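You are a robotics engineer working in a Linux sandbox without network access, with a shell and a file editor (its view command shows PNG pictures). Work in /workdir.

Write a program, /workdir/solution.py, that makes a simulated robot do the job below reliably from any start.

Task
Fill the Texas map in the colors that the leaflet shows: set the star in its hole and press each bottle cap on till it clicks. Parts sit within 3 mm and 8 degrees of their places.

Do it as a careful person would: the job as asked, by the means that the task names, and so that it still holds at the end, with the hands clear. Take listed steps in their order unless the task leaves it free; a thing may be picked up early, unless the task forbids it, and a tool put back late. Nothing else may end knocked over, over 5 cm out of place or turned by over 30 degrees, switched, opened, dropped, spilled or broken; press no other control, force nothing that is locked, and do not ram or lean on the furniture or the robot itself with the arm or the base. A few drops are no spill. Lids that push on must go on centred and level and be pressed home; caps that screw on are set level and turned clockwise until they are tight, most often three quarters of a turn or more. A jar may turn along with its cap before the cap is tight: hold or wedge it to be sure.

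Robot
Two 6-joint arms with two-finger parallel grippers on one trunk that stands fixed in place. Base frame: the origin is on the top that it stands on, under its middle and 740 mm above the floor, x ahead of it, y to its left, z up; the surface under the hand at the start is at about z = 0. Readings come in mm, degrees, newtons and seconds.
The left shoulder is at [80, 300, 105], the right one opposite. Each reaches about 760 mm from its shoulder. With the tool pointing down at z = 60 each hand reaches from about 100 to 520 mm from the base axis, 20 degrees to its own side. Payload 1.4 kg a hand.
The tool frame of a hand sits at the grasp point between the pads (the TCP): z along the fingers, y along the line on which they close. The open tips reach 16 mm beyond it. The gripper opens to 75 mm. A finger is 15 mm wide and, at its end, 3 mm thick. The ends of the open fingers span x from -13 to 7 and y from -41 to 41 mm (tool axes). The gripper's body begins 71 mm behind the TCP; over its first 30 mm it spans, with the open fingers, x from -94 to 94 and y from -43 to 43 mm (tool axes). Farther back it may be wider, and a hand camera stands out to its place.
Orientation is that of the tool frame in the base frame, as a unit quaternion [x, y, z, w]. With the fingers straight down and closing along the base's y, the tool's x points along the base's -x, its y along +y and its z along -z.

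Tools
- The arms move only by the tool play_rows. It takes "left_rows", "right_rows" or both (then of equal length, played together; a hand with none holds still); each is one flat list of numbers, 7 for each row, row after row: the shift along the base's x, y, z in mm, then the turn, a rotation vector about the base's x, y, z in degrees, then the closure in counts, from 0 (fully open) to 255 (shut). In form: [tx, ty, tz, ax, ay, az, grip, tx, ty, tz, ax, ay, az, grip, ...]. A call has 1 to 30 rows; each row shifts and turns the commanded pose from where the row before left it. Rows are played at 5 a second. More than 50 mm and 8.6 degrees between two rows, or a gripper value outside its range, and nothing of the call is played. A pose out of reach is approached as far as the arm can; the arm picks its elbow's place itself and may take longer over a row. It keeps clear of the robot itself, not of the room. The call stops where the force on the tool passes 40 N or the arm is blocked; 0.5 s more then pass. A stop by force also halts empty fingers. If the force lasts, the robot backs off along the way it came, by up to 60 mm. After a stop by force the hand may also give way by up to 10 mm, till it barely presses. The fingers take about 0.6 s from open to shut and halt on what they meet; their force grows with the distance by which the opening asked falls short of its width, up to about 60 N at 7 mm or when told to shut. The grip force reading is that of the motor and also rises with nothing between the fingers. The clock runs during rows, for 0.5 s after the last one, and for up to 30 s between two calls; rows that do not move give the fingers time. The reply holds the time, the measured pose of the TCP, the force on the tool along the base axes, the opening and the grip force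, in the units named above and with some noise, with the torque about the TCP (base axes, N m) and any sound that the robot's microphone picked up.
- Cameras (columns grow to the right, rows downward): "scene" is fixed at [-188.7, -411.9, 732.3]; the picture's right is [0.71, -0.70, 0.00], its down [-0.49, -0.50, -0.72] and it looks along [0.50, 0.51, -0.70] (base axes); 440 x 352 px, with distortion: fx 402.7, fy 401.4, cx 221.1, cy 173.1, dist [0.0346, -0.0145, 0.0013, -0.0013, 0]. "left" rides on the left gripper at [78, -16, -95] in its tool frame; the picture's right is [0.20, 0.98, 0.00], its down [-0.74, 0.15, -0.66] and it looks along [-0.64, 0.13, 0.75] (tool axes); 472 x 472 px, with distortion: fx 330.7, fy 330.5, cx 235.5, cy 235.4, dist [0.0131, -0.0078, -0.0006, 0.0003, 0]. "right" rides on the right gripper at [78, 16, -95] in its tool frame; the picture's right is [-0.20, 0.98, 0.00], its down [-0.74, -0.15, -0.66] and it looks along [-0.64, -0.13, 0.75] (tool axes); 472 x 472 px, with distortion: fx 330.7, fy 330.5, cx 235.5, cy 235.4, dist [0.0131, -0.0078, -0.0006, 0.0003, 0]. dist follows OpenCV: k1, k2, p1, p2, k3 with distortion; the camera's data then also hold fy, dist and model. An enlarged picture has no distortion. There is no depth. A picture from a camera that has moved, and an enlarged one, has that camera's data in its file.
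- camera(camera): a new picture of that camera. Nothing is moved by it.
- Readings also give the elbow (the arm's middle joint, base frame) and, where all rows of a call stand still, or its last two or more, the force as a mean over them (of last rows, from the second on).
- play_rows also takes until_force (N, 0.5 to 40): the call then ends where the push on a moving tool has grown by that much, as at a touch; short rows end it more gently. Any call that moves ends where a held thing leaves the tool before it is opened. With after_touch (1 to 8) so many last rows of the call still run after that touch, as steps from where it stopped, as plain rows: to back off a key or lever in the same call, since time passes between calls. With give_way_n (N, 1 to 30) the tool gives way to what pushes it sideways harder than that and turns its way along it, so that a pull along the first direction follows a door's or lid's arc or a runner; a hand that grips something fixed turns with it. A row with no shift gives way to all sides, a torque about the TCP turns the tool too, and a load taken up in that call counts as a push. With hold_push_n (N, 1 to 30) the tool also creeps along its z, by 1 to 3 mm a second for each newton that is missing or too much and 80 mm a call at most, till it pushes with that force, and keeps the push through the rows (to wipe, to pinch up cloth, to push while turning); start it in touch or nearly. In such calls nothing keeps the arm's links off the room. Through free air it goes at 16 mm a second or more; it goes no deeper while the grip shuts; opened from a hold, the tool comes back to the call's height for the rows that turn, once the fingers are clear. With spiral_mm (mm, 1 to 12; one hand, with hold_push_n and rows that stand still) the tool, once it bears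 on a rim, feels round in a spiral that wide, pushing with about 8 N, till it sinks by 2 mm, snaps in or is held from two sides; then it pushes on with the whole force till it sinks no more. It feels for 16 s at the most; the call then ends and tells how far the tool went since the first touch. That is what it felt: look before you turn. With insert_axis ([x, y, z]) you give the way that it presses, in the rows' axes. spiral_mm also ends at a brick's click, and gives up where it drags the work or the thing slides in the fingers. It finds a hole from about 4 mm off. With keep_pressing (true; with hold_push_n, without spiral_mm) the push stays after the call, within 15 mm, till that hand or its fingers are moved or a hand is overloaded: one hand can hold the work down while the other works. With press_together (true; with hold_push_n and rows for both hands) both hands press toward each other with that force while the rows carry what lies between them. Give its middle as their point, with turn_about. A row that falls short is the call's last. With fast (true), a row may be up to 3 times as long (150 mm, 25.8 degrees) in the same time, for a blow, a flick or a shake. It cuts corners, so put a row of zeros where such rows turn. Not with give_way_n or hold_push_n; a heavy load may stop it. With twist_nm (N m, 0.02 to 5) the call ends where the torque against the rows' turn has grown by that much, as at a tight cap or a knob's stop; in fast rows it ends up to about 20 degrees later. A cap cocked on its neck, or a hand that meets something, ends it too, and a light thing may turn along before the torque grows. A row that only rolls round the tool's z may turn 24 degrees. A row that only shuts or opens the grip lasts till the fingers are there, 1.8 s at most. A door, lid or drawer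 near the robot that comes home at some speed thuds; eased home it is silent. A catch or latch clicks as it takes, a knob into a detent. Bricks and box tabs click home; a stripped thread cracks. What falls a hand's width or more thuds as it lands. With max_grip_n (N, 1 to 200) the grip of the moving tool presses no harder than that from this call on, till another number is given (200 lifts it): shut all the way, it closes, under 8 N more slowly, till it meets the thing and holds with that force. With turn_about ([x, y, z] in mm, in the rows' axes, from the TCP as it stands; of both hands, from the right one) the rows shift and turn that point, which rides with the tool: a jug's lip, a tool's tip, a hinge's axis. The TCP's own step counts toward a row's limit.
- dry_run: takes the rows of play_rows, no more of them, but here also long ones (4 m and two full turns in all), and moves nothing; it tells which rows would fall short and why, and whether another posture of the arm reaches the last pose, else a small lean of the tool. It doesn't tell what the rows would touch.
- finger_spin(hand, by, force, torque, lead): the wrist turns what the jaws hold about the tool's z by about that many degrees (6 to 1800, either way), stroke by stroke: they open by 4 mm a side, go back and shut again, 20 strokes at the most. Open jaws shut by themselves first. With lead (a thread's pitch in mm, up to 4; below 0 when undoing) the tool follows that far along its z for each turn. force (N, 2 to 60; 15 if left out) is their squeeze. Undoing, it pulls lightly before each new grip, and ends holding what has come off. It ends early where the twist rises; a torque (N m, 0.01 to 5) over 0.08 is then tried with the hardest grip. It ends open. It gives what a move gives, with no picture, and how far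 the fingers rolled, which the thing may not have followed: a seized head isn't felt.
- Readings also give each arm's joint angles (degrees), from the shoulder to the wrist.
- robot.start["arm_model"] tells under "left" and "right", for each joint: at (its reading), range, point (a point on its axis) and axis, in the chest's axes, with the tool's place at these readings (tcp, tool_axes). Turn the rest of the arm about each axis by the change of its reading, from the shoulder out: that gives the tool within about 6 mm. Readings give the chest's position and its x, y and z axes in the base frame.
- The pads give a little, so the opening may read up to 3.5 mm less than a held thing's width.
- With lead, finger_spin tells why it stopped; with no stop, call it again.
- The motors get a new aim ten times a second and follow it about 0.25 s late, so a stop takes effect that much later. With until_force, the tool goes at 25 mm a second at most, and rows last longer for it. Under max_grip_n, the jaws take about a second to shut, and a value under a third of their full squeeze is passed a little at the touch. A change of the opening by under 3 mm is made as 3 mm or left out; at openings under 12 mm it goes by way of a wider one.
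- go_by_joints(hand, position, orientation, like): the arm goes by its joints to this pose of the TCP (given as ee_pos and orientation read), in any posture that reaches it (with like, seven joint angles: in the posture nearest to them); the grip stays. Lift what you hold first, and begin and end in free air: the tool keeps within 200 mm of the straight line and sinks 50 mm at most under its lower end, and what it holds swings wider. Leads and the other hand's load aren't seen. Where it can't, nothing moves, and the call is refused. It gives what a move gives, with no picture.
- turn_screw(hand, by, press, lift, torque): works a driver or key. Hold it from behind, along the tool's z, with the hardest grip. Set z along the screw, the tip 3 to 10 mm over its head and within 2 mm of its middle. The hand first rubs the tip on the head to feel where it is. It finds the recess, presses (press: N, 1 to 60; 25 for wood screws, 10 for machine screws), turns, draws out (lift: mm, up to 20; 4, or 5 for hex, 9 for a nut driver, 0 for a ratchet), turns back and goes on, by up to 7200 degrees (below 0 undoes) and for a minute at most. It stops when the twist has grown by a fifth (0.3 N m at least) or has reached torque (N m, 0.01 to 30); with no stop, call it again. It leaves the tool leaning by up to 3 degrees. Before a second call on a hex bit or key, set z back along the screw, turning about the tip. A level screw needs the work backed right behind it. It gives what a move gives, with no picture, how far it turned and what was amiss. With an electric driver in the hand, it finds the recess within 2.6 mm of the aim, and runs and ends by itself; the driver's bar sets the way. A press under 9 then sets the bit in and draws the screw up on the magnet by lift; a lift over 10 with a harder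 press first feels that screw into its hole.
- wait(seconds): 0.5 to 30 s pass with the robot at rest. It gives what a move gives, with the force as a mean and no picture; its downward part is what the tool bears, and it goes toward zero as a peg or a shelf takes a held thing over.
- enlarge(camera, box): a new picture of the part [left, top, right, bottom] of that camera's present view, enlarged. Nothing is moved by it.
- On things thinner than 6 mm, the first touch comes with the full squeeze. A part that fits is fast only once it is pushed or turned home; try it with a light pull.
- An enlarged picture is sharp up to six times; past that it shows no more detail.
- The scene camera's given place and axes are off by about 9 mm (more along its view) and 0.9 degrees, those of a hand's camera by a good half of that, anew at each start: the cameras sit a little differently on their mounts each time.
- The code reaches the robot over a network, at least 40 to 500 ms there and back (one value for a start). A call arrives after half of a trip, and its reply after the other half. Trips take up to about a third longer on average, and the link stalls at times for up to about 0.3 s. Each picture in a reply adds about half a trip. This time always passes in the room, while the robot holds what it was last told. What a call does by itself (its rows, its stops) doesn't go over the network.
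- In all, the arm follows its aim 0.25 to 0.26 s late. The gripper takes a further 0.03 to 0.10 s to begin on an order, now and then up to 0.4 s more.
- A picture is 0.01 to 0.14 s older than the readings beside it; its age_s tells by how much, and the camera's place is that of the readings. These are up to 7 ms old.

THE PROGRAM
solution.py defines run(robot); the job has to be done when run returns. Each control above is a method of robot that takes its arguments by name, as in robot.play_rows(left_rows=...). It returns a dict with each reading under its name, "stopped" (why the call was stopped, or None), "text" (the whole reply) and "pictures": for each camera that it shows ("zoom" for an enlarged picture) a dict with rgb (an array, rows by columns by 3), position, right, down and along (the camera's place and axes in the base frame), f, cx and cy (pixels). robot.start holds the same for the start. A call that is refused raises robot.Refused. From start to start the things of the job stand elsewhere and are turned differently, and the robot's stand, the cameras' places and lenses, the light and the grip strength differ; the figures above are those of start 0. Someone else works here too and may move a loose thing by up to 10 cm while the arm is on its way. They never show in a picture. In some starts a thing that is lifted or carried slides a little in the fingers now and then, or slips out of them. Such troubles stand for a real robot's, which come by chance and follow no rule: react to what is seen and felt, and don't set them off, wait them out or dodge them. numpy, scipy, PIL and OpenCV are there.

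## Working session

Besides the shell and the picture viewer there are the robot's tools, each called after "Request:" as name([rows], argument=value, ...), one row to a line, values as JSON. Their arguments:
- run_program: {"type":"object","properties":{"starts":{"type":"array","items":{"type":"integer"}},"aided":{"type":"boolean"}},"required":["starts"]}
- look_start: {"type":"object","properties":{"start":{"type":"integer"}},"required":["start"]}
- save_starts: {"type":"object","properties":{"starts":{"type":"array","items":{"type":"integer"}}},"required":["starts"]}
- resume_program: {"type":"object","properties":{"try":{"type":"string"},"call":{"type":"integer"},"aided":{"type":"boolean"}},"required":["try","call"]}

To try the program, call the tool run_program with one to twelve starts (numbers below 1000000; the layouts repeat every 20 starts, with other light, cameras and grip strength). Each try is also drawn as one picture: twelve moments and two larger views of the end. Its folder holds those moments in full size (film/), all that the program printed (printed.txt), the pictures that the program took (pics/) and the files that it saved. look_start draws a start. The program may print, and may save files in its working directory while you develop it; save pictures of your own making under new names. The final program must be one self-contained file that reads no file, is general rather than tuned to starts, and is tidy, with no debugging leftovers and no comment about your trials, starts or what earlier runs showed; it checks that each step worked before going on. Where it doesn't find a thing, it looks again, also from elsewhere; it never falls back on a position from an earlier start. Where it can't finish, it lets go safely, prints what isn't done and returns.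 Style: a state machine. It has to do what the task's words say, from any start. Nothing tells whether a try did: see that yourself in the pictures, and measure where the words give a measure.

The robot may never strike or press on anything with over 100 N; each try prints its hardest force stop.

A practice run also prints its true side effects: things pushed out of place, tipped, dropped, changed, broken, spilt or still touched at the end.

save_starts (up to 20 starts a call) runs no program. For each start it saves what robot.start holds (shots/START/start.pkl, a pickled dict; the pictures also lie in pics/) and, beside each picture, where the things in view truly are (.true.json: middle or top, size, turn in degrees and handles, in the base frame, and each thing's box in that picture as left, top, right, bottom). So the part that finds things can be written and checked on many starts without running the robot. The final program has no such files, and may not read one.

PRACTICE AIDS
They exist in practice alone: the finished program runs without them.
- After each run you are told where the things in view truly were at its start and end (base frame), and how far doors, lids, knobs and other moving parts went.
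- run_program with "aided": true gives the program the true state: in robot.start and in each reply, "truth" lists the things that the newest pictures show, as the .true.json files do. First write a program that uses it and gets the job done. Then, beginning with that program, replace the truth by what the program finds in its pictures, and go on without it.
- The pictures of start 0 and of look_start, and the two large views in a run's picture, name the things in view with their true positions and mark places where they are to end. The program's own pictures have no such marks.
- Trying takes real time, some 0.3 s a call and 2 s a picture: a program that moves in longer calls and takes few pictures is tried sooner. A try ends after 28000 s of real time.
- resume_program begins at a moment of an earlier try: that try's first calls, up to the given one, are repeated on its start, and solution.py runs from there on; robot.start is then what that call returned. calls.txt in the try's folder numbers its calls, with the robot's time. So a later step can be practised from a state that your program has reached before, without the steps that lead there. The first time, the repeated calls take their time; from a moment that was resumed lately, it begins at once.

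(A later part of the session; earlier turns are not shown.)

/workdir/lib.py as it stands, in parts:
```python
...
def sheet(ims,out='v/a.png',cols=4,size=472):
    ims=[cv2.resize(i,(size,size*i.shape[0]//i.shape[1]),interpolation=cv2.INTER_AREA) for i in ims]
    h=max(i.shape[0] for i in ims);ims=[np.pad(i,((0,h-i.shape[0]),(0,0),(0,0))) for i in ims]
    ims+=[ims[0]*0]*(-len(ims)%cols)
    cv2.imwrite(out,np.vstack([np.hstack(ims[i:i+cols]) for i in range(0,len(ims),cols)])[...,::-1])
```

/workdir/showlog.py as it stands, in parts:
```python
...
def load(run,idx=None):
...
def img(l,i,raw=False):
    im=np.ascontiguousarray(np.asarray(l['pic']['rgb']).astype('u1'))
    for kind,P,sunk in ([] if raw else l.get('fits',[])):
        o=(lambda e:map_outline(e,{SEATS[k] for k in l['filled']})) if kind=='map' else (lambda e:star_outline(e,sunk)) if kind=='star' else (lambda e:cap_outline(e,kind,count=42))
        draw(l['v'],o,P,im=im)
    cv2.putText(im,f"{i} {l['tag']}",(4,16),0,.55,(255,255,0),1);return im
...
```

Request:
run_program(starts=[17,1,11,14,19,0,4,12], aided=true)

```text
start 17: the program ran to its end; ended at 663 s after 508 calls; force stops 0; side effects: none; picture: runs/022_start17/film.png
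truly, at the start (base frame, mm): texas map board middle [293.0, 114.0, 17.0], turned -84.0 degrees; lone star middle [363.0, -130.0, 18.0], turned -159.0 degrees; blue crown cap middle [219.0, 387.0, 20.0], turned -86.0 degrees; white crown cap middle [222.0, 335.0, 20.0], turned -86.0 degrees; blue crown cap middle [267.0, 443.0, 20.0], turned -86.0 degrees; white crown cap middle [270.0, 391.0, 20.0], turned -86.0 degrees; blue crown cap middle [274.0, 339.0, 20.0], turned -86.0 degrees; red crown cap middle [322.0, 394.0, 20.0], turned -86.0 degrees; white crown cap middle [220.0, -101.0, 20.0], turned -90.0 degrees; blue crown cap middle [220.0, -153.0, 20.0], turned -90.0 degrees; red crown cap middle [220.0, -205.0, 20.0], turned -90.0 degrees; blue crown cap middle [272.0, -153.0, 20.0], turned -90.0 degrees; white crown cap middle [272.0, -205.0, 20.0], turned -90.0 degrees; green crown cap middle [319.0, 446.0, 20.0], turned -86.0 degrees; left peg board middle [270.0, 391.0, 10.0], turned -86.0 degrees; right peg board middle [272.0, -153.0, 10.0], turned -90.0 degrees
truly, at the end (base frame, mm): texas map board middle [217.0, 116.0, 17.0], turned -85.0 degrees; lone star middle [213.0, 93.0, 29.0], turned -85.0 degrees; red crown cap middle [151.0, 75.0, 34.0], turned 157.0 degrees; blue crown cap middle [202.0, 213.0, 34.0], turned -144.0 degrees; white crown cap middle [272.0, 59.0, 34.0], turned -168.0 degrees; blue crown cap middle [282.0, 158.0, 34.0], turned -156.0 degrees; white crown cap middle [272.0, 107.0, 34.0], turned -156.0 degrees; blue crown cap middle [235.0, 157.0, 34.0], turned -129.0 degrees; red crown cap middle [106.0, 58.0, 34.0], turned 168.0 degrees; white crown cap middle [276.0, 11.0, 34.0], turned -88.0 degrees; blue crown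 cap middle [329.0, 162.0, 34.0], turned -40.0 degrees; red crown cap middle [189.0, 34.0, 34.0], turned -40.0 degrees; blue crown cap middle [190.0, 164.0, 34.0], turned -50.0 degrees; white crown cap middle [229.0, -4.0, 34.0], turned -52.0 degrees; green crown cap middle [319.0, 446.0, 20.0], turned -86.0 degrees; left peg board middle [270.0, 391.0, 10.0], turned -86.0 degrees
setback in align: the star does not come to rest over its seat
set: star 1 of 13
set: blue 2 of 13
setback in approach: the cap is not where it was
set: blue 3 of 13
set: blue 4 of 13
set: blue 5 of 13
set: blue 6 of 13
set: white 7 of 13
set: white 8 of 13
set: white 9 of 13
set: white 10 of 13
set: red 11 of 13
set: red 12 of 13
setback in close_in: something is in the way of the fingers
set: red 13 of 13
done: the star and all caps are set

start 1: the program ran to its end; ended at 616 s after 516 calls; force stops 0; side effects: none; picture: runs/022_start1/film.png
truly, at the start (base frame, mm): texas map board middle [345.0, -42.0, 17.0], turned -90.0 degrees; lone star middle [412.0, -251.0, 19.0], turned 138.0 degrees; red crown cap middle [277.0, 293.0, 20.0], turned -91.0 degrees; blue crown cap middle [276.0, 241.0, 20.0], turned -91.0 degrees; blue crown cap middle [329.0, 292.0, 20.0], turned -91.0 degrees; white crown cap middle [328.0, 240.0, 20.0], turned -91.0 degrees; red crown cap middle [380.0, 239.0, 20.0], turned -91.0 degrees; white crown cap middle [270.0, -251.0, 20.0], turned -90.0 degrees; blue crown cap middle [270.0, -303.0, 20.0], turned -90.0 degrees; red crown cap middle [270.0, -355.0, 20.0], turned -90.0 degrees; blue crown cap middle [322.0, -303.0, 20.0], turned -90.0 degrees; white crown cap middle [322.0, -355.0, 20.0], turned -90.0 degrees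; green crown cap middle [381.0, 291.0, 20.0], turned -91.0 degrees; green crown cap middle [322.0, -251.0, 20.0], turned -90.0 degrees; right peg board middle [322.0, -303.0, 10.0], turned -90.0 degrees; left peg board middle [328.0, 240.0, 10.0], turned -91.0 degrees
truly, at the end (base frame, mm): texas map board middle [346.0, -42.0, 17.0], turned -90.0 degrees; lone star middle [338.0, -68.0, 29.0], turned -162.0 degrees; red crown cap middle [276.0, -77.0, 34.0], turned -146.0 degrees; blue crown cap middle [368.0, -3.0, 34.0], turned -123.0 degrees; white crown cap middle [399.0, -57.0, 34.0], turned -102.0 degrees; blue crown cap middle [339.0, 56.0, 34.0], turned -132.0 degrees; white crown cap middle [394.0, -105.0, 34.0], turned -135.0 degrees; blue crown cap middle [324.0, 8.0, 34.0], turned -109.0 degrees; red crown cap middle [230.0, -90.0, 34.0], turned -147.0 degrees; white crown cap middle [394.0, -152.0, 34.0], turned -73.0 degrees; blue crown cap middle [462.0, -7.0, 34.0], turned -37.0 degrees; red crown cap middle [310.0, -121.0, 34.0], turned -38.0 degrees; blue crown cap middle [414.0, -7.0, 34.0], turned -48.0 degrees; white crown cap middle [346.0, -163.0, 34.0], turned -49.0 degrees; right peg board middle [322.0, -303.0, 10.0], turned -90.0 degrees; left peg board middle [328.0, 240.0, 10.0], turned -91.0 degrees
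setback in enter: the star does not enter its seat
set: star 1 of 13
set: blue 2 of 13
set: blue 3 of 13
set: blue 4 of 13
set: blue 5 of 13
set: blue 6 of 13
set: white 7 of 13
set: white 8 of 13
set: white 9 of 13
set: white 10 of 13
set: red 11 of 13
set: red 12 of 13
set: red 13 of 13
done: the star and all caps are set

start 11: the program ran to its end; ended at 658 s after 451 calls; force stops 0; side effects: none; picture: runs/022_start11/film.png
truly, at the start (base frame, mm): texas map board middle [300.0, -19.0, 17.0], turned -92.0 degrees; lone star middle [343.0, -320.0, 22.0], turned 78.0 degrees; red crown cap middle [220.0, 285.0, 20.0], turned -90.0 degrees; blue crown cap middle [220.0, 233.0, 20.0], turned -90.0 degrees; white crown cap middle [220.0, 181.0, 20.0], turned -90.0 degrees; blue crown cap middle [272.0, 285.0, 20.0], turned -90.0 degrees; white crown cap middle [272.0, 233.0, 20.0], turned -90.0 degrees; blue crown cap middle [272.0, 181.0, 20.0], turned -90.0 degrees; red crown cap middle [324.0, 233.0, 20.0], turned -90.0 degrees; blue crown cap middle [220.0, -303.0, 20.0], turned -90.0 degrees; red crown cap middle [220.0, -355.0, 20.0], turned -90.0 degrees; blue crown cap middle [272.0, -303.0, 20.0], turned -90.0 degrees; white crown cap middle [272.0, -355.0, 20.0], turned -90.0 degrees; green crown cap middle [324.0, 285.0, 20.0], turned -90.0 degrees; right peg board middle [272.0, -303.0, 10.0], turned -90.0 degrees; left peg board middle [272.0, 233.0, 10.0], turned -90.0 degrees
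truly, at the end (base frame, mm): texas map board middle [300.0, -19.0, 17.0], turned -92.0 degrees; lone star middle [290.0, -43.0, 29.0], turned 124.0 degrees; red crown cap middle [229.0, -51.0, 34.0], turned -171.0 degrees; blue crown cap middle [280.0, 32.0, 34.0], turned -75.0 degrees; white crown cap middle [347.0, -83.0, 34.0], turned -122.0 degrees; blue crown cap middle [417.0, 12.0, 34.0], turned -123.0 degrees; white crown cap middle [353.0, -35.0, 34.0], turned -124.0 degrees; blue crown cap middle [297.0, 79.0, 34.0], turned -111.0 degrees; red crown cap middle [183.0, -62.0, 34.0], turned -148.0 degrees; white crown cap middle [345.0, -131.0, 34.0], turned -63.0 degrees; blue crown cap middle [324.0, 19.0, 34.0], turned -14.0 degrees; red crown cap middle [261.0, -96.0, 34.0], turned -5.0 degrees; blue crown cap middle [369.0, 14.0, 34.0], turned -50.0 degrees; white crown cap middle [296.0, -140.0, 34.0], turned -39.0 degrees; green crown cap middle [324.0, 285.0, 20.0], turned -90.0 degrees; right peg board middle [272.0, -303.0, 10.0], turned -90.0 degrees
set: star 1 of 13
set: blue 2 of 13
set: blue 3 of 13
set: blue 4 of 13
set: blue 5 of 13
set: blue 6 of 13
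set: white 7 of 13
set: white 8 of 13
set: white 9 of 13
set: white 10 of 13
set: red 11 of 13
set: red 12 of 13
set: red 13 of 13
done: the star and all caps are set

start 14: the program ran to its end; ended at 563 s after 447 calls; force stops 0; side effects: none; picture: runs/022_start14/film.png
truly, at the start (base frame, mm): texas map board middle [346.0, -18.0, 17.0], turned -91.0 degrees; lone star middle [399.0, -286.0, 22.0], turned -73.0 degrees; red crown cap middle [261.0, 291.0, 20.0], turned -89.0 degrees; blue crown cap middle [261.0, 239.0, 20.0], turned -89.0 degrees; white crown cap middle [262.0, 187.0, 20.0], turned -89.0 degrees; blue crown cap middle [313.0, 292.0, 20.0], turned -89.0 degrees; white crown cap middle [313.0, 240.0, 20.0], turned -89.0 degrees; blue crown cap middle [314.0, 188.0, 20.0], turned -89.0 degrees; red crown cap middle [365.0, 240.0, 20.0], turned -89.0 degrees; white crown cap middle [270.0, -251.0, 20.0], turned -90.0 degrees; blue crown cap middle [270.0, -303.0, 20.0], turned -90.0 degrees; red crown cap middle [270.0, -355.0, 20.0], turned -90.0 degrees; blue crown cap middle [322.0, -303.0, 20.0], turned -90.0 degrees; white crown cap middle [322.0, -355.0, 20.0], turned -90.0 degrees; green crown cap middle [365.0, 292.0, 20.0], turned -89.0 degrees; green crown cap middle [322.0, -251.0, 20.0], turned -90.0 degrees
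truly, at the end (base frame, mm): texas map board middle [346.0, -18.0, 17.0], turned -91.0 degrees; lone star middle [338.0, -39.0, 29.0], turned -19.0 degrees; red crown cap middle [229.0, -64.0, 34.0], turned -156.0 degrees; blue crown cap middle [341.0, 80.0, 34.0], turned -120.0 degrees; white crown cap middle [393.0, -81.0, 34.0], turned -106.0 degrees; blue crown cap middle [462.0, 15.0, 34.0], turned -120.0 degrees; white crown cap middle [399.0, -33.0, 34.0], turned -120.0 degrees; blue crown cap middle [414.0, 16.0, 34.0], turned -105.0 degrees; red crown cap middle [275.0, -52.0, 34.0], turned -132.0 degrees; white crown cap middle [392.0, -129.0, 34.0], turned -72.0 degrees; blue crown cap middle [368.0, 20.0, 34.0], turned -47.0 degrees; red crown cap middle [308.0, -96.0, 34.0], turned -36.0 degrees; blue crown cap middle [324.0, 32.0, 34.0], turned -36.0 degrees; white crown cap middle [344.0, -139.0, 34.0], turned -48.0 degrees; right peg board middle [322.0, -303.0, 10.0], turned -90.0 degrees; left peg board middle [313.0, 240.0, 10.0], turned -89.0 degrees
set: star 1 of 13
set: blue 2 of 13
set: blue 3 of 13
set: blue 4 of 13
set: blue 5 of 13
set: blue 6 of 13
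set: white 7 of 13
set: white 8 of 13
set: white 9 of 13
set: white 10 of 13
set: red 11 of 13
set: red 12 of 13
set: red 13 of 13
done: the star and all caps are set

start 19: the program ran to its end; ended at 458 s after 438 calls; force stops 0; side effects: none; picture: runs/022_start19/film.png
truly, at the start (base frame, mm): texas map board middle [263.0, -37.0, 17.0], turned 174.0 degrees; lone star middle [371.0, -340.0, 15.0], turned -40.0 degrees; red crown cap middle [228.0, 295.0, 20.0], turned -94.0 degrees; blue crown cap middle [224.0, 243.0, 20.0], turned -94.0 degrees; white crown cap middle [220.0, 192.0, 20.0], turned -94.0 degrees; blue crown cap middle [280.0, 291.0, 20.0], turned -94.0 degrees; white crown cap middle [276.0, 239.0, 20.0], turned -94.0 degrees; blue crown cap middle [272.0, 188.0, 20.0], turned -94.0 degrees; red crown cap middle [328.0, 235.0, 20.0], turned -94.0 degrees; white crown cap middle [220.0, -251.0, 20.0], turned -90.0 degrees; blue crown cap middle [220.0, -303.0, 20.0], turned -90.0 degrees; red crown cap middle [220.0, -355.0, 20.0], turned -90.0 degrees; blue crown cap middle [272.0, -303.0, 20.0], turned -90.0 degrees; white crown cap middle [272.0, -355.0, 20.0], turned -90.0 degrees; green crown cap middle [332.0, 287.0, 20.0], turned -94.0 degrees; green crown cap middle [272.0, -251.0, 20.0], turned -90.0 degrees
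truly, at the end (base frame, mm): texas map board middle [265.0, -39.0, 17.0], turned 173.0 degrees; lone star middle [241.0, -26.0, 29.0], turned 30.0 degrees; red crown cap middle [238.0, 35.0, 34.0], turned -161.0 degrees; blue crown cap middle [301.0, -65.0, 34.0], turned -147.0 degrees; white crown cap middle [145.0, -25.0, 34.0], turned -137.0 degrees; blue crown cap middle [363.0, -44.0, 34.0], turned -144.0 degrees; white crown cap middle [150.0, -75.0, 34.0], turned -162.0 degrees; blue crown cap middle [317.0, -23.0, 34.0], turned -125.0 degrees; red crown cap middle [231.0, 82.0, 34.0], turned -138.0 degrees; white crown cap middle [244.0, -90.0, 34.0], turned -37.0 degrees; blue crown cap middle [287.0, -158.0, 34.0], turned -36.0 degrees; red crown cap middle [191.0, 6.0, 34.0], turned 8.0 degrees; blue crown cap middle [292.0, -110.0, 34.0], turned -51.0 degrees; white crown cap middle [197.0, -80.0, 34.0], turned -25.0 degrees; green crown cap middle [332.0, 287.0, 20.0], turned -94.0 degrees; right peg board middle [272.0, -303.0, 10.0], turned -90.0 degrees
set: star 1 of 13
set: blue 2 of 13
set: blue 3 of 13
set: blue 4 of 13
set: blue 5 of 13
set: blue 6 of 13
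set: white 7 of 13
set: white 8 of 13
set: white 9 of 13
set: white 10 of 13
set: red 11 of 13
set: red 12 of 13
set: red 13 of 13
done: the star and all caps are set

start 0: the program ran to its end; ended at 486 s after 496 calls; force stops 0; side effects: none; picture: runs/022_start0/film.png
truly, at the start (base frame, mm): texas map board middle [359.0, 4.0, 17.0], turned -87.0 degrees; lone star middle [419.0, -307.0, 16.0], turned -42.0 degrees; red crown cap middle [270.0, 335.0, 20.0], turned -90.0 degrees; blue crown cap middle [270.0, 283.0, 20.0], turned -90.0 degrees; white crown cap middle [270.0, 231.0, 20.0], turned -90.0 degrees; blue crown cap middle [322.0, 335.0, 20.0], turned -90.0 degrees; white crown cap middle [322.0, 283.0, 20.0], turned -90.0 degrees; blue crown cap middle [322.0, 231.0, 20.0], turned -90.0 degrees; red crown cap middle [374.0, 283.0, 20.0], turned -90.0 degrees; white crown cap middle [270.0, -201.0, 20.0], turned -90.0 degrees; red crown cap middle [270.0, -305.0, 20.0], turned -90.0 degrees; white crown cap middle [322.0, -305.0, 20.0], turned -90.0 degrees; green crown cap middle [374.0, 335.0, 20.0], turned -90.0 degrees; left peg board middle [322.0, 283.0, 10.0], turned -90.0 degrees; right peg board middle [322.0, -253.0, 10.0], turned -90.0 degrees; green crown cap middle [322.0, -201.0, 20.0], turned -90.0 degrees
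truly, at the end (base frame, mm): texas map board middle [358.0, 4.0, 17.0], turned -87.0 degrees; lone star middle [352.0, -18.0, 29.0], turned -15.0 degrees; red crown cap middle [290.0, -35.0, 34.0], turned -153.0 degrees; blue crown cap middle [472.0, 46.0, 34.0], turned -117.0 degrees; white crown cap middle [412.0, -8.0, 34.0], turned -105.0 degrees; blue crown cap middle [346.0, 101.0, 34.0], turned -141.0 degrees; white crown cap middle [410.0, -56.0, 34.0], turned -141.0 degrees; blue crown cap middle [424.0, 43.0, 34.0], turned -118.0 degrees; red crown cap middle [245.0, -50.0, 34.0], turned -154.0 degrees; white crown cap middle [413.0, -103.0, 34.0], turned -83.0 degrees; blue crown cap middle [378.0, 44.0, 34.0], turned -57.0 degrees; red crown cap middle [327.0, -77.0, 34.0], turned -45.0 degrees; blue crown cap middle [333.0, 52.0, 34.0], turned 52.0 degrees; white crown cap middle [365.0, -117.0, 34.0], turned -57.0 degrees; green crown cap middle [374.0, 335.0, 20.0], turned -90.0 degrees; left peg board middle [322.0, 283.0, 10.0], turned -90.0 degrees
set: star 1 of 13
set: blue 2 of 13
set: blue 3 of 13
setback in enter: the cap does not enter its seat
set: blue 4 of 13
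set: blue 5 of 13
set: blue 6 of 13
set: white 7 of 13
set: white 8 of 13
set: white 9 of 13
set: white 10 of 13
set: red 11 of 13
set: red 12 of 13
set: red 13 of 13
done: the star and all caps are set

start 4: the program ran to its end; ended at 534 s after 496 calls; force stops 0; side effects: none; picture: runs/022_start4/film.png
truly, at the start (base frame, mm): texas map board middle [364.0, 2.0, 17.0], turned -88.0 degrees; lone star middle [402.0, -264.0, 22.0], turned 128.0 degrees; red crown cap middle [275.0, 339.0, 20.0], turned -93.0 degrees; blue crown cap middle [273.0, 287.0, 20.0], turned -93.0 degrees; white crown cap middle [270.0, 235.0, 20.0], turned -93.0 degrees; blue crown cap middle [327.0, 337.0, 20.0], turned -93.0 degrees; white crown cap middle [324.0, 285.0, 20.0], turned -93.0 degrees; blue crown cap middle [322.0, 233.0, 20.0], turned -93.0 degrees; red crown cap middle [376.0, 282.0, 20.0], turned -93.0 degrees; white crown cap middle [273.0, -212.0, 20.0], turned -84.0 degrees; blue crown cap middle [278.0, -263.0, 20.0], turned -84.0 degrees; red crown cap middle [283.0, -315.0, 20.0], turned -84.0 degrees; blue crown cap middle [330.0, -258.0, 20.0], turned -84.0 degrees; white crown cap middle [335.0, -310.0, 20.0], turned -84.0 degrees; green crown cap middle [379.0, 334.0, 20.0], turned -93.0 degrees; left peg board middle [324.0, 285.0, 10.0], turned -93.0 degrees
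truly, at the end (base frame, mm): texas map board middle [365.0, 2.0, 17.0], turned -88.0 degrees; lone star middle [358.0, -24.0, 29.0], turned -161.0 degrees; red crown cap middle [296.0, -34.0, 34.0], turned -156.0 degrees; blue crown cap middle [480.0, 41.0, 34.0], turned -132.0 degrees; white crown cap middle [418.0, -11.0, 34.0], turned -121.0 degrees; blue crown cap middle [356.0, 100.0, 34.0], turned -145.0 degrees; white crown cap middle [415.0, -59.0, 34.0], turned -143.0 degrees; blue crown cap middle [432.0, 39.0, 34.0], turned -121.0 degrees; red crown cap middle [250.0, -48.0, 34.0], turned -155.0 degrees; white crown cap middle [416.0, -107.0, 34.0], turned -75.0 degrees; blue crown cap middle [386.0, 42.0, 34.0], turned -49.0 degrees; red crown cap middle [331.0, -78.0, 34.0], turned -40.0 degrees; blue crown cap middle [341.0, 52.0, 34.0], turned -38.0 degrees; white crown cap middle [368.0, -119.0, 34.0], turned -53.0 degrees; green crown cap middle [379.0, 334.0, 20.0], turned -93.0 degrees; left peg board middle [324.0, 285.0, 10.0], turned -93.0 degrees
setback in align: the star does not come to rest over its seat
set: star 1 of 13
set: blue 2 of 13
set: blue 3 of 13
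set: blue 4 of 13
set: blue 5 of 13
set: blue 6 of 13
set: white 7 of 13
set: white 8 of 13
set: white 9 of 13
set: white 10 of 13
set: red 11 of 13
set: red 12 of 13
set: red 13 of 13
done: the star and all caps are set

start 12: the program ran to its end; ended at 454 s after 411 calls; force stops 0; side effects: none; picture: runs/022_start12/film.png
truly, at the start (base frame, mm): texas map board middle [362.0, 23.0, 17.0], turned -92.0 degrees; lone star middle [388.0, -288.0, 22.0], turned 123.0 degrees; red crown cap middle [270.0, 335.0, 20.0], turned -90.0 degrees; blue crown cap middle [270.0, 283.0, 20.0], turned -90.0 degrees; white crown cap middle [270.0, 231.0, 20.0], turned -90.0 degrees; blue crown cap middle [322.0, 335.0, 20.0], turned -90.0 degrees; white crown cap middle [322.0, 283.0, 20.0], turned -90.0 degrees; blue crown cap middle [322.0, 231.0, 20.0], turned -90.0 degrees; red crown cap middle [374.0, 283.0, 20.0], turned -90.0 degrees; white crown cap middle [270.0, -201.0, 20.0], turned -90.0 degrees; blue crown cap middle [270.0, -253.0, 20.0], turned -90.0 degrees; red crown cap middle [270.0, -305.0, 20.0], turned -90.0 degrees; blue crown cap middle [322.0, -253.0, 20.0], turned -90.0 degrees; white crown cap middle [322.0, -305.0, 20.0], turned -90.0 degrees; green crown cap middle [374.0, 335.0, 20.0], turned -90.0 degrees; left peg board middle [322.0, 283.0, 10.0], turned -90.0 degrees
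truly, at the end (base frame, mm): texas map board middle [362.0, 22.0, 17.0], turned -92.0 degrees; lone star middle [354.0, -2.0, 29.0], turned -164.0 degrees; red crown cap middle [245.0, -21.0, 34.0], turned -158.0 degrees; blue crown cap middle [359.0, 121.0, 34.0], turned -123.0 degrees; white crown cap middle [409.0, -41.0, 34.0], turned -107.0 degrees; blue crown cap middle [431.0, 56.0, 34.0], turned -133.0 degrees; white crown cap middle [415.0, 7.0, 34.0], turned -134.0 degrees; blue crown cap middle [479.0, 54.0, 34.0], turned -146.0 degrees; red crown cap middle [291.0, -10.0, 34.0], turned -145.0 degrees; white crown cap middle [407.0, -89.0, 34.0], turned -86.0 degrees; blue crown cap middle [385.0, 61.0, 34.0], turned -49.0 degrees; red crown cap middle [324.0, -55.0, 34.0], turned -52.0 degrees; blue crown cap middle [342.0, 73.0, 34.0], turned -48.0 degrees; white crown cap middle [358.0, -99.0, 34.0], turned -51.0 degrees; green crown cap middle [374.0, 335.0, 20.0], turned -90.0 degrees; right peg board middle [322.0, -253.0, 10.0], turned -90.0 degrees
set: star 1 of 13
set: blue 2 of 13
set: blue 3 of 13
set: blue 4 of 13
set: blue 5 of 13
set: blue 6 of 13
set: white 7 of 13
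set: white 8 of 13
set: white 9 of 13
set: white 10 of 13
set: red 11 of 13
set: red 12 of 13
set: red 13 of 13
done: the star and all caps are set
```

```bash
cd /workdir; grep -n "MOVED\|jump\|RESID\|^>> setb\|#[0-9]* [a-z]" runs/022_start17/trace.txt | grep -v "heard: snap\| t=" | cut -c1-170 | head -30; sed -n '/^approach/,$p' runs/022_start17/trace.txt | head -62 | cut -c1-150
```

```text
4:       map jump [292.7 107.9 -83.1] [286.2 115.7 -83.4]
5:       TRUTH MOVED texas map board [293. 114.  17. -84.] [217. 116.  17. -85.]
7:       map jump [286.2 115.7 -83.4] [208.7 117.6 -84.2]
9:       map jump [208.7 117.6 -84.2] [214.3 117.  -83.6]
68:>> setback in align: the star does not come to rest over its seat
141:>> setback in approach: the cap is not where it was
461:>> setback in close_in: something is in the way of the fingers
approach #25 t=44 cpu=4 r 0 [ 304.4 -298.7  100.4] lean 8 roll -0 load -0.9 w 74.9
   [8] zoom star 1 0.84 90 [ 364.  -117.     8.7] tilt 26.1 hand [ 3.1  3.4 46.1] -26.1 w 55.1
close_in #28 t=48 cpu=4 r 0 [ 369.2 -124.9   54. ] lean 1 roll -10 load -1.8 w 55.1
   [9] zoom star 1 0.78 83 [ 363.8 -115.9    9. ] tilt 26.5 hand [ 4.6  5.1 15.3] -25.4 w 55.1
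   [10] zoom star 1 0.76 81 [ 363.8 -115.7    9.3] tilt 26.5 hand [ 5.9  3.8 11.4] -24.9 w 55.1
grasp #34 t=55 cpu=4 r 0 [ 371.2 -118.7   20. ] lean -1 roll -12 load -1.3 w 55.1
carry #35 t=57 cpu=4 r 0 [ 371.  -118.5   20.5] lean -1 roll -12 load 0.5 w 35.9
       truth lone star [ 364. -130.   61.] tilt 25
       truth lone star [212.  89.  60.] tilt 1
align #37 t=63 cpu=4 r 0 [211.8  93.3  64.4] lean 25 roll 28 load 0.4 w 35.9
   [11] map 0.89 263 [-1.9  0.9  0.2 -0.   0.6  0.1] foot [ 3.2 -1.7 51. ] load 0.4
   [12] zoom star 1 0.83 67 [210.4  94.1  51.2] tilt 1.1 hand [ 4.9  3.2 12.2] -23.8 w 35.9
       misfit [  1.1   2.5 -31.8  -1.    0.7  -1.5]
   [13] map 0.87 263 [-1.5  0.7 -0.4 -0.1  0.2  0.1] foot [ 0.3  1.2 28.9] load -1.0
   [14] zoom star 1 0.80 64 [212.7  97.4  28.3] tilt 0.4 hand [ 4.7  3.1 12.7] -24.1 w 35.9
       misfit [-1.3 -0.3 -9.3  0.2  0.3  0. ]
   [15] map 0.87 268 [-0.7  0.6 -0.   0.1  0.1  0. ] foot [ 0.5 -1.1 27.5] load 0.1
   [16] zoom star 1 0.80 64 [210.7  96.   27.9] tilt 0.6 hand [ 5.   3.3 12.1] -23.7 w 35.9
       misfit [ 1.1  1.2 -8.8 -0.5 -0.2  0.1]
   [17] map 0.88 270 [ 0.9 -0.3  0.1  0.1 -0.  -0.1] foot [ 0.7 -1.  27. ] load 0.1
   [18] zoom star 1 0.79 63 [211.8  95.8  26.8] tilt 0.7 hand [ 4.9  3.3 12.4] -23.7 w 35.9
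       misfit [ 1.   0.6 -7.6  0.4 -0.6 -0.2]
   [19] map 0.88 265 [-0.5  0.3  0.1 -0.   0.1  0.1] foot [ 1.5  1.  28.4] load 0.8
   [20] zoom star 1 0.81 65 [213.2  95.8  28.3] tilt 0.7 hand [ 4.7  3.2 12.5] -23.9 w 35.9
       misfit [-1.3  1.2 -9.   0.2  0.7  0.5]
   [21] map 0.87 262 [ 0.9 -0.3 -0.4 -0.1  0.1 -0.2] foot [-1.4 -1.  28.8] load 0.5
   [22] zoom star 1 0.78 62 [211.8  98.   28.4] tilt 0.6 hand [ 4.5  3.2 12.7] -23.7 w 35.9
       misfit [ 1.2 -1.6 -9.5 -0.4 -0.4 -0.5]
   [23] map 0.88 267 [-0.9  0.3 -0.2 -0.1 -0.   0.1] foot [ 1.4  1.5 27.5] load 0.8
   [24] zoom star 1 0.74 59 [213.1  95.1  27.7] tilt 0.6 hand [ 5.   3.3 12.2] -24.0 w 35.9
   [24] zoom star 31 0.82 66 [213.2  95.2  27.6] tilt 0.7 hand [ 4.9  3.2 12.3] -24.0 w 35.9
       misfit [-1.7  1.7 -8.5  0.5  0.4  0.4]
>> setback in align: the star does not come to rest over its seat
recover #72 t=99 cpu=5 r 0 [214.1  97.5  42.9] lean 24 roll 26 load -1.6 w 35.9
       truth lone star [190.  75. 107.] tilt 4
   [25] map 0.93 283 [ 0.5 -0.6  0.   0.  -0.1 -0.1] foot [ 14.1 -24.5  97.1] load -1.8
carry #76 t=104 cpu=5 r 0 [193.1  78.5 110.3] lean 20 roll -1 load -1.8 w 35.9
       truth lone star [216.  89.  62.] tilt 0
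align #77 t=106 cpu=6 r 0 [218.2  93.6  65.2] lean 24 roll 27 load 1.4 w 35.9
   [26] map 0.86 256 [ 0.3 -0.3 -0.4 -0.   0.1  0. ] foot [ 2.9  1.9 52.4] load 1.4
   [27] zoom star 1 0.84 68 [215.   94.4  51.8] tilt 0.4 hand [ 4.5  3.1 12.8] -23.6 w 35.9
       misfit [ -2.4   2.  -32.9  -0.4   0.3   0.6]
   [28] map 0.88 268 [-0.6  0.4 -0.1  0.   0.1  0.1] foot [ 0.4 -0.6 27.6] load -1.5
   [29] zoom star 1 0.82 66 [211.2  96.1  27.6] tilt 0.3 hand [ 4.8  3.2 12.4] -23.6 w 35.9
       misfit [ 0.6  0.9 -8.6  0.1 -0.3 -0.5]
   [30] map 0.88 265 [-1.   0.4  0.4  0.   0.1  0.2] foot [-0.   0.3 28.5] load 0.0
   [31] zoom star 1 0.81 65 [211.9  97.6  28.7] tilt 0.2 hand [ 4.5  3.1 12.8] -23.5 w 35.9
       misfit [-0.4 -0.5 -9.1 -0.2  0.1 -0.1]
enter #87 t=114 cpu=6 r 0 [215.1  96.8  42.2] lean 24 roll 27 load 0.0 w 35.9
   [32] map 0.87 265 [-0.7  0.4 -0.3 -0.1 -0.   0. ] foot [-0.9  0.5 23.9] load 0.2
   [33] zoom star 1 0.88 52 [211.6  96.   24.7] tilt 0.9 hand [ 6.1  3.6 11.1] -23.8 w 35.9
       misfit [-0.1  1.1 -5.7 -0.  -0.9 -0.5]
   [34] map 0.87 262 [-0.7  0.5 -0.2 -0.1 -0.1  0. ] foot [ 0.7 -0.4 22.8] load 0.0
   [35] zoom star 1 0.90 52 [211.1  96.3  22.7] tilt 0.9 hand [ 6.2  3.6 10.9] -23.8 w 35.9
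       misfit [ 0.3  1.  -3.7 -0.  -1.  -0.1]
set_star #94 t=121 cpu=6 r 0 [214.6  97.8  35.1] lean 24 roll 26 load 0.0 w 35.9
   [36] map 0.88 264 [-0.5  0.4 -0.1 -0.1 -0.1  0. ] foot [ 0.9 -0.5 22.8] load 0.0
   [37] zoom star 1 0.88 51 [211.2  96.1  22.7] tilt 0.6 hand [ 6.3  3.5 10.8] -23.9 w 35.9
       misfit [ 0.3  1.1 -3.6  0.1 -0.7 -0. ]
   [38] map 0.87 257 [ 0.5  0.1 -0.2  0.  -0.  -0.1] foot [ 0.9 -0.4 19.9] load 2.2
   [39] zoom star 1 0.88 49 [211.7  96.2  19.7] tilt 1.5 hand [ 6.1  3.8 10.9] -23.4 w 35.9
       misfit [ 0.5  0.8 -0.7 -0.2 -1.5 -0.3]
```

```bash
cd /workdir && cat > enters.sh <<'EOF'
for d in "$@"; do echo "== $d"; awk -v only="$ONLY" '/^enter/{p=(only==""||$6==only);if(p)printf "%s %s:",$5,$6;next} /^[a-z]/{if(p&&$1!="set_star"){print " ->",$1;p=0}else if(p)printf " |set"} p&&/ map /{printf " L%s",$NF} p&&/misfit/{gsub(/[][]/," ");printf "(%s %s %s y%s)",$2,$3,$4,$7} p&&/heard/{printf " SNAP"}' $d/trace.txt; done
EOF
ONLY=0 sh enters.sh runs/022_start*; grep -B42 "cap does not enter" runs/022_start0/trace.txt | cut -c1-140 | grep -v "map 0"
```

```text
== runs/022_start0
r 0: L2.5(2. 1.6 -6.9 y-0.1) L8.4(-1.4 -1.7 -6.4 y0.4) L-1.1(1.5 1.2 -3.1 y-0.2) |set L-1.1(1.4 1.2 -3.1 y0.) L0.4(1.3 1.2 -1. y0.1) -> check
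== runs/022_start1
r 0: L8.3(0.8 0.9 -6.3 y0.3) L8.1(0.3 0.4 -6.3 y0.3) L5.8(0.1 0.7 -6.5 y-0.2) L9.7(-0.5 0.4 -6.2 y-0.3) L8.2(-1.4 -0.7 -6. y-0.2) L7.6(0.1 0.8 -6.2 y0.2) L7.1(0.1 0.4 -6.2 y0.3) L8.7(-0.2 -0.1 -6.1 y-0.2) L7.0(0.1 0.1 -6.3 y-0.1) L6.9(-0.2 -0.1 -6.3 y0.2) L6.6(0. 0. -6.2 y-0.1) L6.0(0.3 0.2 -6.2 y-0.2) -> recover
r 0: L0.5(0.7 1.2 -3. y0.) |set L0.5(0.8 1.4 -3.1 y0.) L4.2(0.9 1.5 -0.6 y0.1) -> check
== runs/022_start11
r 0: L-0.3(0.5 0.7 -3.1 y-0.1) |set L-0.3(0.5 0.7 -3. y-0.1) L2.6(0.5 0.3 -1.1 y-0.3) -> check
== runs/022_start12
r 0: L0.6(1. 0.1 -3.3 y-0.2) |set L0.6(1.1 0. -3.3 y-0.2) L2.0(1.1 -0.1 -1.1 y-0.4) -> check
== runs/022_start14
r 0: L0.6(1.2 0.2 -3.8 y0.) |set L0.6(1.6 0.3 -4.1 y-0.3) L1.0(1. -0.1 -0.7 y-0.) -> check
== runs/022_start17
r 0: L0.2(-0.1 1.1 -5.7 y-0.5) L0.0(0.3 1. -3.7 y-0.1) |set L0.0(0.3 1.1 -3.6 y-0.) L2.2(0.5 0.8 -0.7 y-0.3) -> check
== runs/022_start19
r 0: L12.3(1. 0.4 -6.8 y-0.4) L1.5(1.6 0.3 -3.6 y-0.3) |set L1.5(1.6 0.3 -3.6 y-0.3) L2.9(1.3 -0.1 -0.4 y-0.3) -> check
== runs/022_start4
r 0: L1.4(0.6 0.8 -3.6 y0.) |set L1.4(0.6 0.8 -3.5 y0.1) L6.2(0.9 0.9 -1.1 y-0.1) -> check
   [53] zoom blue 1 1.00 70 [330.   54.4  32.9] tilt 0.5 hand [ 0.5  0.1 -0. ] -1.6 w 29.7
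       misfit [ 0.1  0.2 -0.2  0.2  0.5  0. ]
press_cap #128 t=131 cpu=7 r 4 [329.6  54.7  32.9] lean 1 roll 99 load 2.5 w 29.7
     #129 heard: snap
       truth blue crown cap [334.  52.  34.] tilt 0
check #132 t=137 cpu=7 r 4 [329.4  53.9  53.2] lean 1 roll 99 load -1.7 w 41.7
   [55] zoom blue 1 0.99 96 [330.7  54.   32.6] tilt 0.9 hand [ 1.3  0.1 20.5] -1.6 w 41.7
>> set: blue 3 of 13
choose #134 t=137 cpu=7 r 4 [329.5  54.1  53.1] lean 1 roll 99 load -1.7 w 41.7
approach #135 t=143 cpu=7 l 1 [268.6 425.9 100.3] lean 8 roll -1 load -0.7 w 75.0
   [56] zoom blue 1 1.00 98 [266.9 284.   13.3] tilt 0.9 hand [13.2  1.3 37.8] -15.2 w 45.9
close_in #138 t=146 cpu=7 l 1 [270.2 283.1  53.3] lean 14 roll 4 load 1.1 w 45.9
   [57] zoom blue 1 1.00 100 [267.  283.   13.5] tilt 1.0 hand [3.1 2.5 3.6] -15.7 w 45.9
   [58] zoom blue 1 0.99 100 [267.1 283.6  13.4] tilt 0.9 hand [1.7 0.3 0.2] -15.6 w 45.9
grasp #144 t=152 cpu=8 l 1 [268.7 283.3  14. ] lean 15 roll 5 load 1.5 w 45.9
carry #145 t=154 cpu=8 l 1 [268.7 283.6  14.1] lean 15 roll 5 load 0.6 w 29.1
       truth blue crown cap [269. 284.  60.] tilt 1
       truth blue crown cap [473.  46.  58.] tilt 1
align #147 t=159 cpu=8 l 1 [471.5  44.6  56.3] lean 15 roll 4 load 0.0 w 29.1
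   [60] zoom blue 1 1.00 72 [470.6  45.4  55.6] tilt 1.0 hand [1.3 0.3 0.4] -15.6 w 29.1
       misfit [ -1.2  -1.5 -23.5  -1.    0.1   0. ]
   [62] zoom blue 1 1.00 72 [469.1  43.1  37.9] tilt 0.1 hand [1.3 0.3 0.4] -15.5 w 29.1
       misfit [ 0.1  0.3 -5.6 -0.1  0.2  0. ]
enter #154 t=162 cpu=8 l 1 [470.   42.4  38.6] lean 16 roll 5 load -1.9 w 29.1
   [64] zoom blue 1 0.93 67 [467.4  44.5  35.7] tilt 1.7 hand [ 2.5  0.1 -1.6] -16.9 w 29.1
       misfit [ 1.6 -0.6 -3.3 -1.5 -0.4  0. ]
   [66] zoom blue 1 0.85 62 [465.2  45.2  37. ] tilt 4.8 hand [ 4.3  0.  -4.6] -18.4 w 29.1
   [66] zoom blue 11 0.89 64 [463.2  46.   38.7] tilt 6.0 hand [ 5.8 -0.3 -6.9] -20.3 w 29.1
       misfit [ 3.7 -2.  -4.8 -4.9 -0.7  0. ]
   [68] zoom blue 1 0.96 70 [470.5  41.2  34.9] tilt 4.3 hand [ 2.2  0.1 -1.1] -20.1 w 29.1
       misfit [-2.   1.2 -3.5 -2.3 -3.4  0. ]
   [70] zoom blue 1 0.82 58 [467.   44.1  35.4] tilt 6.0 hand [ 3.3  0.2 -3.2] -20.7 w 29.1
   [70] zoom blue 11 0.90 66 [464.5  45.2  37.9] tilt 8.1 hand [ 5.2 -0.1 -6.2] -22.5 w 29.1
       misfit [ 4.5 -2.3 -6.  -6.8 -4.3  0. ]
>> setback in enter: the cap does not enter its seat
```

```bash
cd /workdir && sed -n '135,160p;452,475p' runs/022_start17/trace.txt | cut -c1-150
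```

```text
   [56] zoom blue 1 1.00 99 [189.4 169.6  31.8] tilt 0.5 hand [ 9.9 -0.6 21.6] -16.4 w 41.1
>> set: blue 2 of 13
choose #140 t=174 cpu=7 r 4 [190.3 173.   55.4] lean 16 roll -1 load -1.6 w 41.1
approach #141 t=180 cpu=7 l 1 [254.8 446.5  99.8] lean 8 roll -1 load -1.1 w 74.9
   [57] zoom blue 1 NONE [ 233.4 -140.8    0.6]
   [57] zoom blue 11 NONE [ 233.4 -140.8    0.6]
>> setback in approach: the cap is not where it was
recover #144 t=188 cpu=8 l 1 [ 234.2 -139.    50.2] lean 6 roll 23 load -2.2 w 46.0
take_stock #145 t=190 cpu=8 l 1 [ 235.  -141.3   58. ] lean 6 roll 23 load -2.2 w 46.0
   [58] wide star 30 NONE [212.9 -32.4  20. ]
   [58] wide blue 10 1.00 91 [ 234.1 -147.1   17.1] tilt 1.7 hand [  1.5 -10.   70.6] -1.1 w 74.1
   [58] wide white 10 0.99 95 [231.4 -95.8  17.9] tilt 1.2 hand [-31.3  29.5  69.9] -0.9 w 74.1
   [58] wide white 10 0.97 95 [ 287.7 -196.6   18.4] tilt 0.5 hand [ -4.2 -82.7  69.2] 0.3 w 74.1
   [58] wide red 10 0.99 89 [ 236.2 -199.    18.1] tilt 2.4 hand [ 35.2 -49.5  69.7] -1.7 w 74.1
   [59] wide blue 10 0.98 91 [205.6 401.4  17.2] tilt 2.0 hand [-42.2  55.6  77.1] -1.0 w 74.1
   [59] wide blue 10 1.00 101 [253.2 460.2  15.8] tilt 1.5 hand [-117.6   60.7   78.9] -0.1 w 74.1
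   [59] wide blue 10 0.99 97 [262.5 354.   16.9] tilt 1.7 hand [-46.1 -18.3  77. ] -0.9 w 74.1
   [59] wide white 10 0.99 92 [210.3 348.2  19.2] tilt 1.7 hand [-6.4 16.  74.7] -1.1 w 74.1
   [59] wide white 10 0.97 96 [256.6 404.6  19.3] tilt 1.4 hand [-79.2  20.5  75. ] -0.9 w 74.1
   [59] wide red 10 1.00 100 [309.7 411.5  16.1] tilt 1.3 hand [-120.4  -13.8   78.1] -0.8 w 74.1
   [60] wide blue 10 0.99 86 [202.5 402.9  16.7] tilt 1.7 hand [ 24.5 -17.2  73.4] -0.6 w 74.1
   [60] wide blue 10 0.97 95 [249.3 459.9  16.5] tilt 2.0 hand [-48.5  -7.   73.4] -1.0 w 74.1
   [60] wide blue 10 0.99 95 [259.2 356.4  15.7] tilt 1.9 hand [ 14.3 -89.9  74.4] -1.0 w 74.1
   [60] wide white 10 0.98 93 [253.6 407.7  17.5] tilt 1.6 hand [-16.4 -48.3  72.6] -0.8 w 74.1
   [60] wide red 10 1.00 94 [197.4 454.8  17.3] tilt 1.5 hand [-6.9 24.4 72.7] -0.8 w 74.1
   [60] wide red 10 1.00 70 [308.4 413.6  12.6] tilt 1.6 hand [-60.7 -81.1  77.4] 1.5 w 74.1
   [179] map 0.91 164 [ 0.3 -1.   1.4 -0.6 -0.1 -0.2] foot  load -1.7
   [180] zoom red 1 1.00 99 [106.6  60.7  34.2] tilt 0.9 hand [ 1.7  0.6 20.5] -6.6 w 41.6
>> set: red 12 of 13
choose #461 t=596 cpu=16 l 12 [106.3  61.2  54.8] lean 6 roll -1 load -1.7 w 41.6
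approach #461 t=596 cpu=16 l 11 [106.3  61.2  54.8] lean 6 roll -1 load -1.7 w 41.6
   [181] zoom red 1 1.00 99 [197.7 457.5   4.7] tilt 8.8 hand [ 0.2  1.3 49.2] -12.8 w 45.8
   [182] zoom red 1 1.00 96 [195.1 454.7   4.2] tilt 8.1 hand [ 1.6  0.2 51.3] -4.7 w 45.8
close_in #466 t=605 cpu=16 l 11 [198.3 458.   55.3] lean -3 roll -1 load -0.8 w 45.8
   [183] zoom red 1 1.00 97 [191.6 447.7  16.3] tilt 2.2 hand [ 7.7 -2.  -3.1] 2.0 w 45.5
>> setback in close_in: something is in the way of the fingers
recover #469 t=610 cpu=16 l 11 [194.5 454.6  13.1] lean 6 roll -1 load 15.8 w 45.5
take_stock #470 t=612 cpu=16 l 11 [192.  451.4  52.5] lean 5 roll -1 load -1.4 w 45.8
   [184] wide red 10 1.00 91 [191.6 449.3  17.5] tilt 1.5 hand [-1.4 22.2 73.5] -0.6 w 73.6
choose #475 t=618 cpu=17 l 11 [206.  432.   90.9] lean -0 roll 0 load 0.5 w 73.6
approach #475 t=618 cpu=17 l 11 [206.  432.   90.9] lean -0 roll 0 load 0.5 w 73.6
   [185] zoom red 1 1.00 97 [191.9 449.   17.8] tilt 1.8 hand [ 1.7 -1.3 36.9] -4.8 w 46.0
close_in #478 t=622 cpu=17 l 11 [191.  448.8  54.7] lean 4 roll -1 load 0.6 w 46.0
   [186] zoom red 1 0.99 98 [192.7 448.   17.3] tilt 1.5 hand [ 1.3 -1.   3.2] -6.0 w 46.0
   [187] zoom red 1 1.00 100 [192.6 448.2  17.4] tilt 1.5 hand [-0.2 -0.2 -0.2] -5.6 w 46.0
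grasp #484 t=629 cpu=17 l 11 [192.4 448.2  17.2] lean 5 roll -0 load -0.9 w 46.0
carry #485 t=632 cpu=17 l 11 [193.3 447.9  18.1] lean 5 roll -0 load 0.7 w 29.6
       truth red crown cap [214. 437.  57.] tilt 2
       truth red crown cap [151.  75.  57.] tilt 1
align #487 t=638 cpu=17 l 11 [151.2  80.   56.3] lean 5 roll -1 load -1.2 w 29.6
```

```bash
cd /workdir && grep -A4 "^enter" runs/022_start1/trace.txt | head -12 | cut -c1-150; grep -n "zoom star" runs/022_start1/trace.txt | cut -c1-130 | sed -n '4,26p'; python3 - <<'EOF'
from showlog import *
ims=[]
for run,idx in (('022_start17',[181,183]),('022_start0',[62,64,66,70])):
    L=load(run,idx);ims+=[img(L[i],i) for i in idx]
sheet(ims,cols=3,size=472)
EOF
```

```text
enter #64 t=86 cpu=6 r 0 [330.4 -68.2  40.4] lean 23 roll 16 load -1.5 w 36.0
   [23] map 0.89 237 [-0.5 -0.1 -0.8 -0.1  0.2 -0. ] foot [ 0.8 -0.7 25.4] load 8.3
   [24] zoom star 1 0.85 66 [332.9 -69.5  24.9] tilt 0.4 hand [ 3.9 -3.4 12.1] -23.5 w 36.0
       misfit [ 0.8  0.9 -6.3  0.4  0.1  0.3]
   [25] map 0.88 233 [ 0.4 -0.5 -0.6 -0.1 -0.  -0.2] foot [ 0.3 -0.1 25.5] load 8.1
--
enter #125 t=145 cpu=8 r 0 [331.7 -66.8  40.4] lean 24 roll 16 load -0.2 w 36.0
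   [52] map 0.88 230 [ 0.4  0.   0.1 -0.  -0.1 -0.1] foot [-0.1  0.3 21.5] load 0.5
   [53] zoom star 1 0.98 52 [334.2 -68.7  22.4] tilt 1.3 hand [ 5.2 -3.2 10.6] -22.7 w 36.0
       misfit [ 0.7  1.2 -3.  -1.3  0.3  0. ]
set_star #128 t=148 cpu=8 r 0 [331.9 -66.6  34.2] lean 24 roll 16 load 0.5 w 36.0
--
47:   [12] zoom star 1 0.79 81 [ 402.1 -254.9    7.9] tilt 25.4 hand [ 5.2 -3.8 11.2] -24.8 w 54.9
54:   [14] zoom star 1 0.87 67 [330.9 -69.8  52.2] tilt 0.4 hand [ 4.3 -3.3 11.5] -23.9 w 36.0
57:   [16] zoom star 1 0.82 63 [333.2 -68.   27.8] tilt 1.0 hand [ 4.2 -3.1 11.6] -23.1 w 36.0
60:   [18] zoom star 1 0.81 62 [334.4 -68.7  27.3] tilt 0.4 hand [ 4.  -3.2 12. ] -23.4 w 36.0
63:   [20] zoom star 1 0.91 71 [335.1 -68.   29.1] tilt 0.5 hand [ 3.5 -3.3 12.6] -23.1 w 36.0
66:   [22] zoom star 1 0.83 65 [333.9 -68.9  27.6] tilt 0.3 hand [ 3.8 -3.4 12.3] -23.4 w 36.0
70:   [24] zoom star 1 0.85 66 [332.9 -69.5  24.9] tilt 0.4 hand [ 3.9 -3.4 12.1] -23.5 w 36.0
73:   [26] zoom star 1 0.82 63 [334.1 -69.2  25. ] tilt 0.1 hand [ 4.  -3.2 12. ] -23.3 w 36.0
76:   [28] zoom star 1 0.84 65 [333.9 -69.   25.3] tilt 0.5 hand [ 4.1 -3.2 11.9] -22.7 w 36.0
79:   [30] zoom star 1 0.79 61 [334.3 -68.1  24.7] tilt 0.3 hand [ 3.7 -3.3 12.3] -23.0 w 36.0
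82:   [32] zoom star 1 0.89 70 [335.3 -67.   24.6] tilt 1.0 hand [ 3.4 -3.2 12.7] -22.6 w 36.0
85:   [34] zoom star 1 0.86 67 [333.8 -68.4  25.1] tilt 0.4 hand [ 3.7 -3.2 12.4] -22.9 w 36.0
88:   [36] zoom star 1 0.86 68 [333.9 -67.8  25.1] tilt 0.2 hand [ 3.8 -3.3 12.2] -23.0 w 36.0
91:   [38] zoom star 1 0.87 68 [334.1 -67.1  24.9] tilt 0.3 hand [ 3.6 -3.3 12.5] -22.8 w 36.0
94:   [40] zoom star 1 0.88 69 [333.8 -67.5  25.3] tilt 0.5 hand [ 3.8 -3.2 12.2] -22.8 w 36.0
97:   [42] zoom star 1 0.87 68 [334.1 -67.2  25.4] tilt 0.3 hand [ 3.9 -3.3 12.2] -23.4 w 36.0
100:   [44] zoom star 1 0.77 60 [334.5 -67.7  25.3] tilt 0.1 hand [ 3.8 -3.3 12.3] -23.2 w 36.0
103:   [46] zoom star 1 0.82 64 [334.2 -67.7  25.1] tilt 0.2 hand [ 3.7 -3.3 12.3] -23.0 w 36.0
113:   [49] zoom star 1 0.90 70 [335.6 -68.5  51.4] tilt 0.9 hand [ 4.1 -3.3 11.7] -23.6 w 36.0
116:   [51] zoom star 1 0.82 64 [334.9 -67.7  27.8] tilt 0.6 hand [ 4.1 -3.2 12. ] -23.2 w 36.0
120:   [53] zoom star 1 0.98 52 [334.2 -68.7  22.4] tilt 1.3 hand [ 5.2 -3.2 10.6] -22.7 w 36.0
124:   [55] zoom star 1 0.98 52 [334.  -68.9  22.5] tilt 1.3 hand [ 5.4 -3.2 10.4] -22.7 w 36.0
127:   [57] zoom star 1 0.98 51 [333.6 -68.9  19.7] tilt 1.4 hand [ 5.6 -3.2 10.3] -22.8 w 36.0
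```

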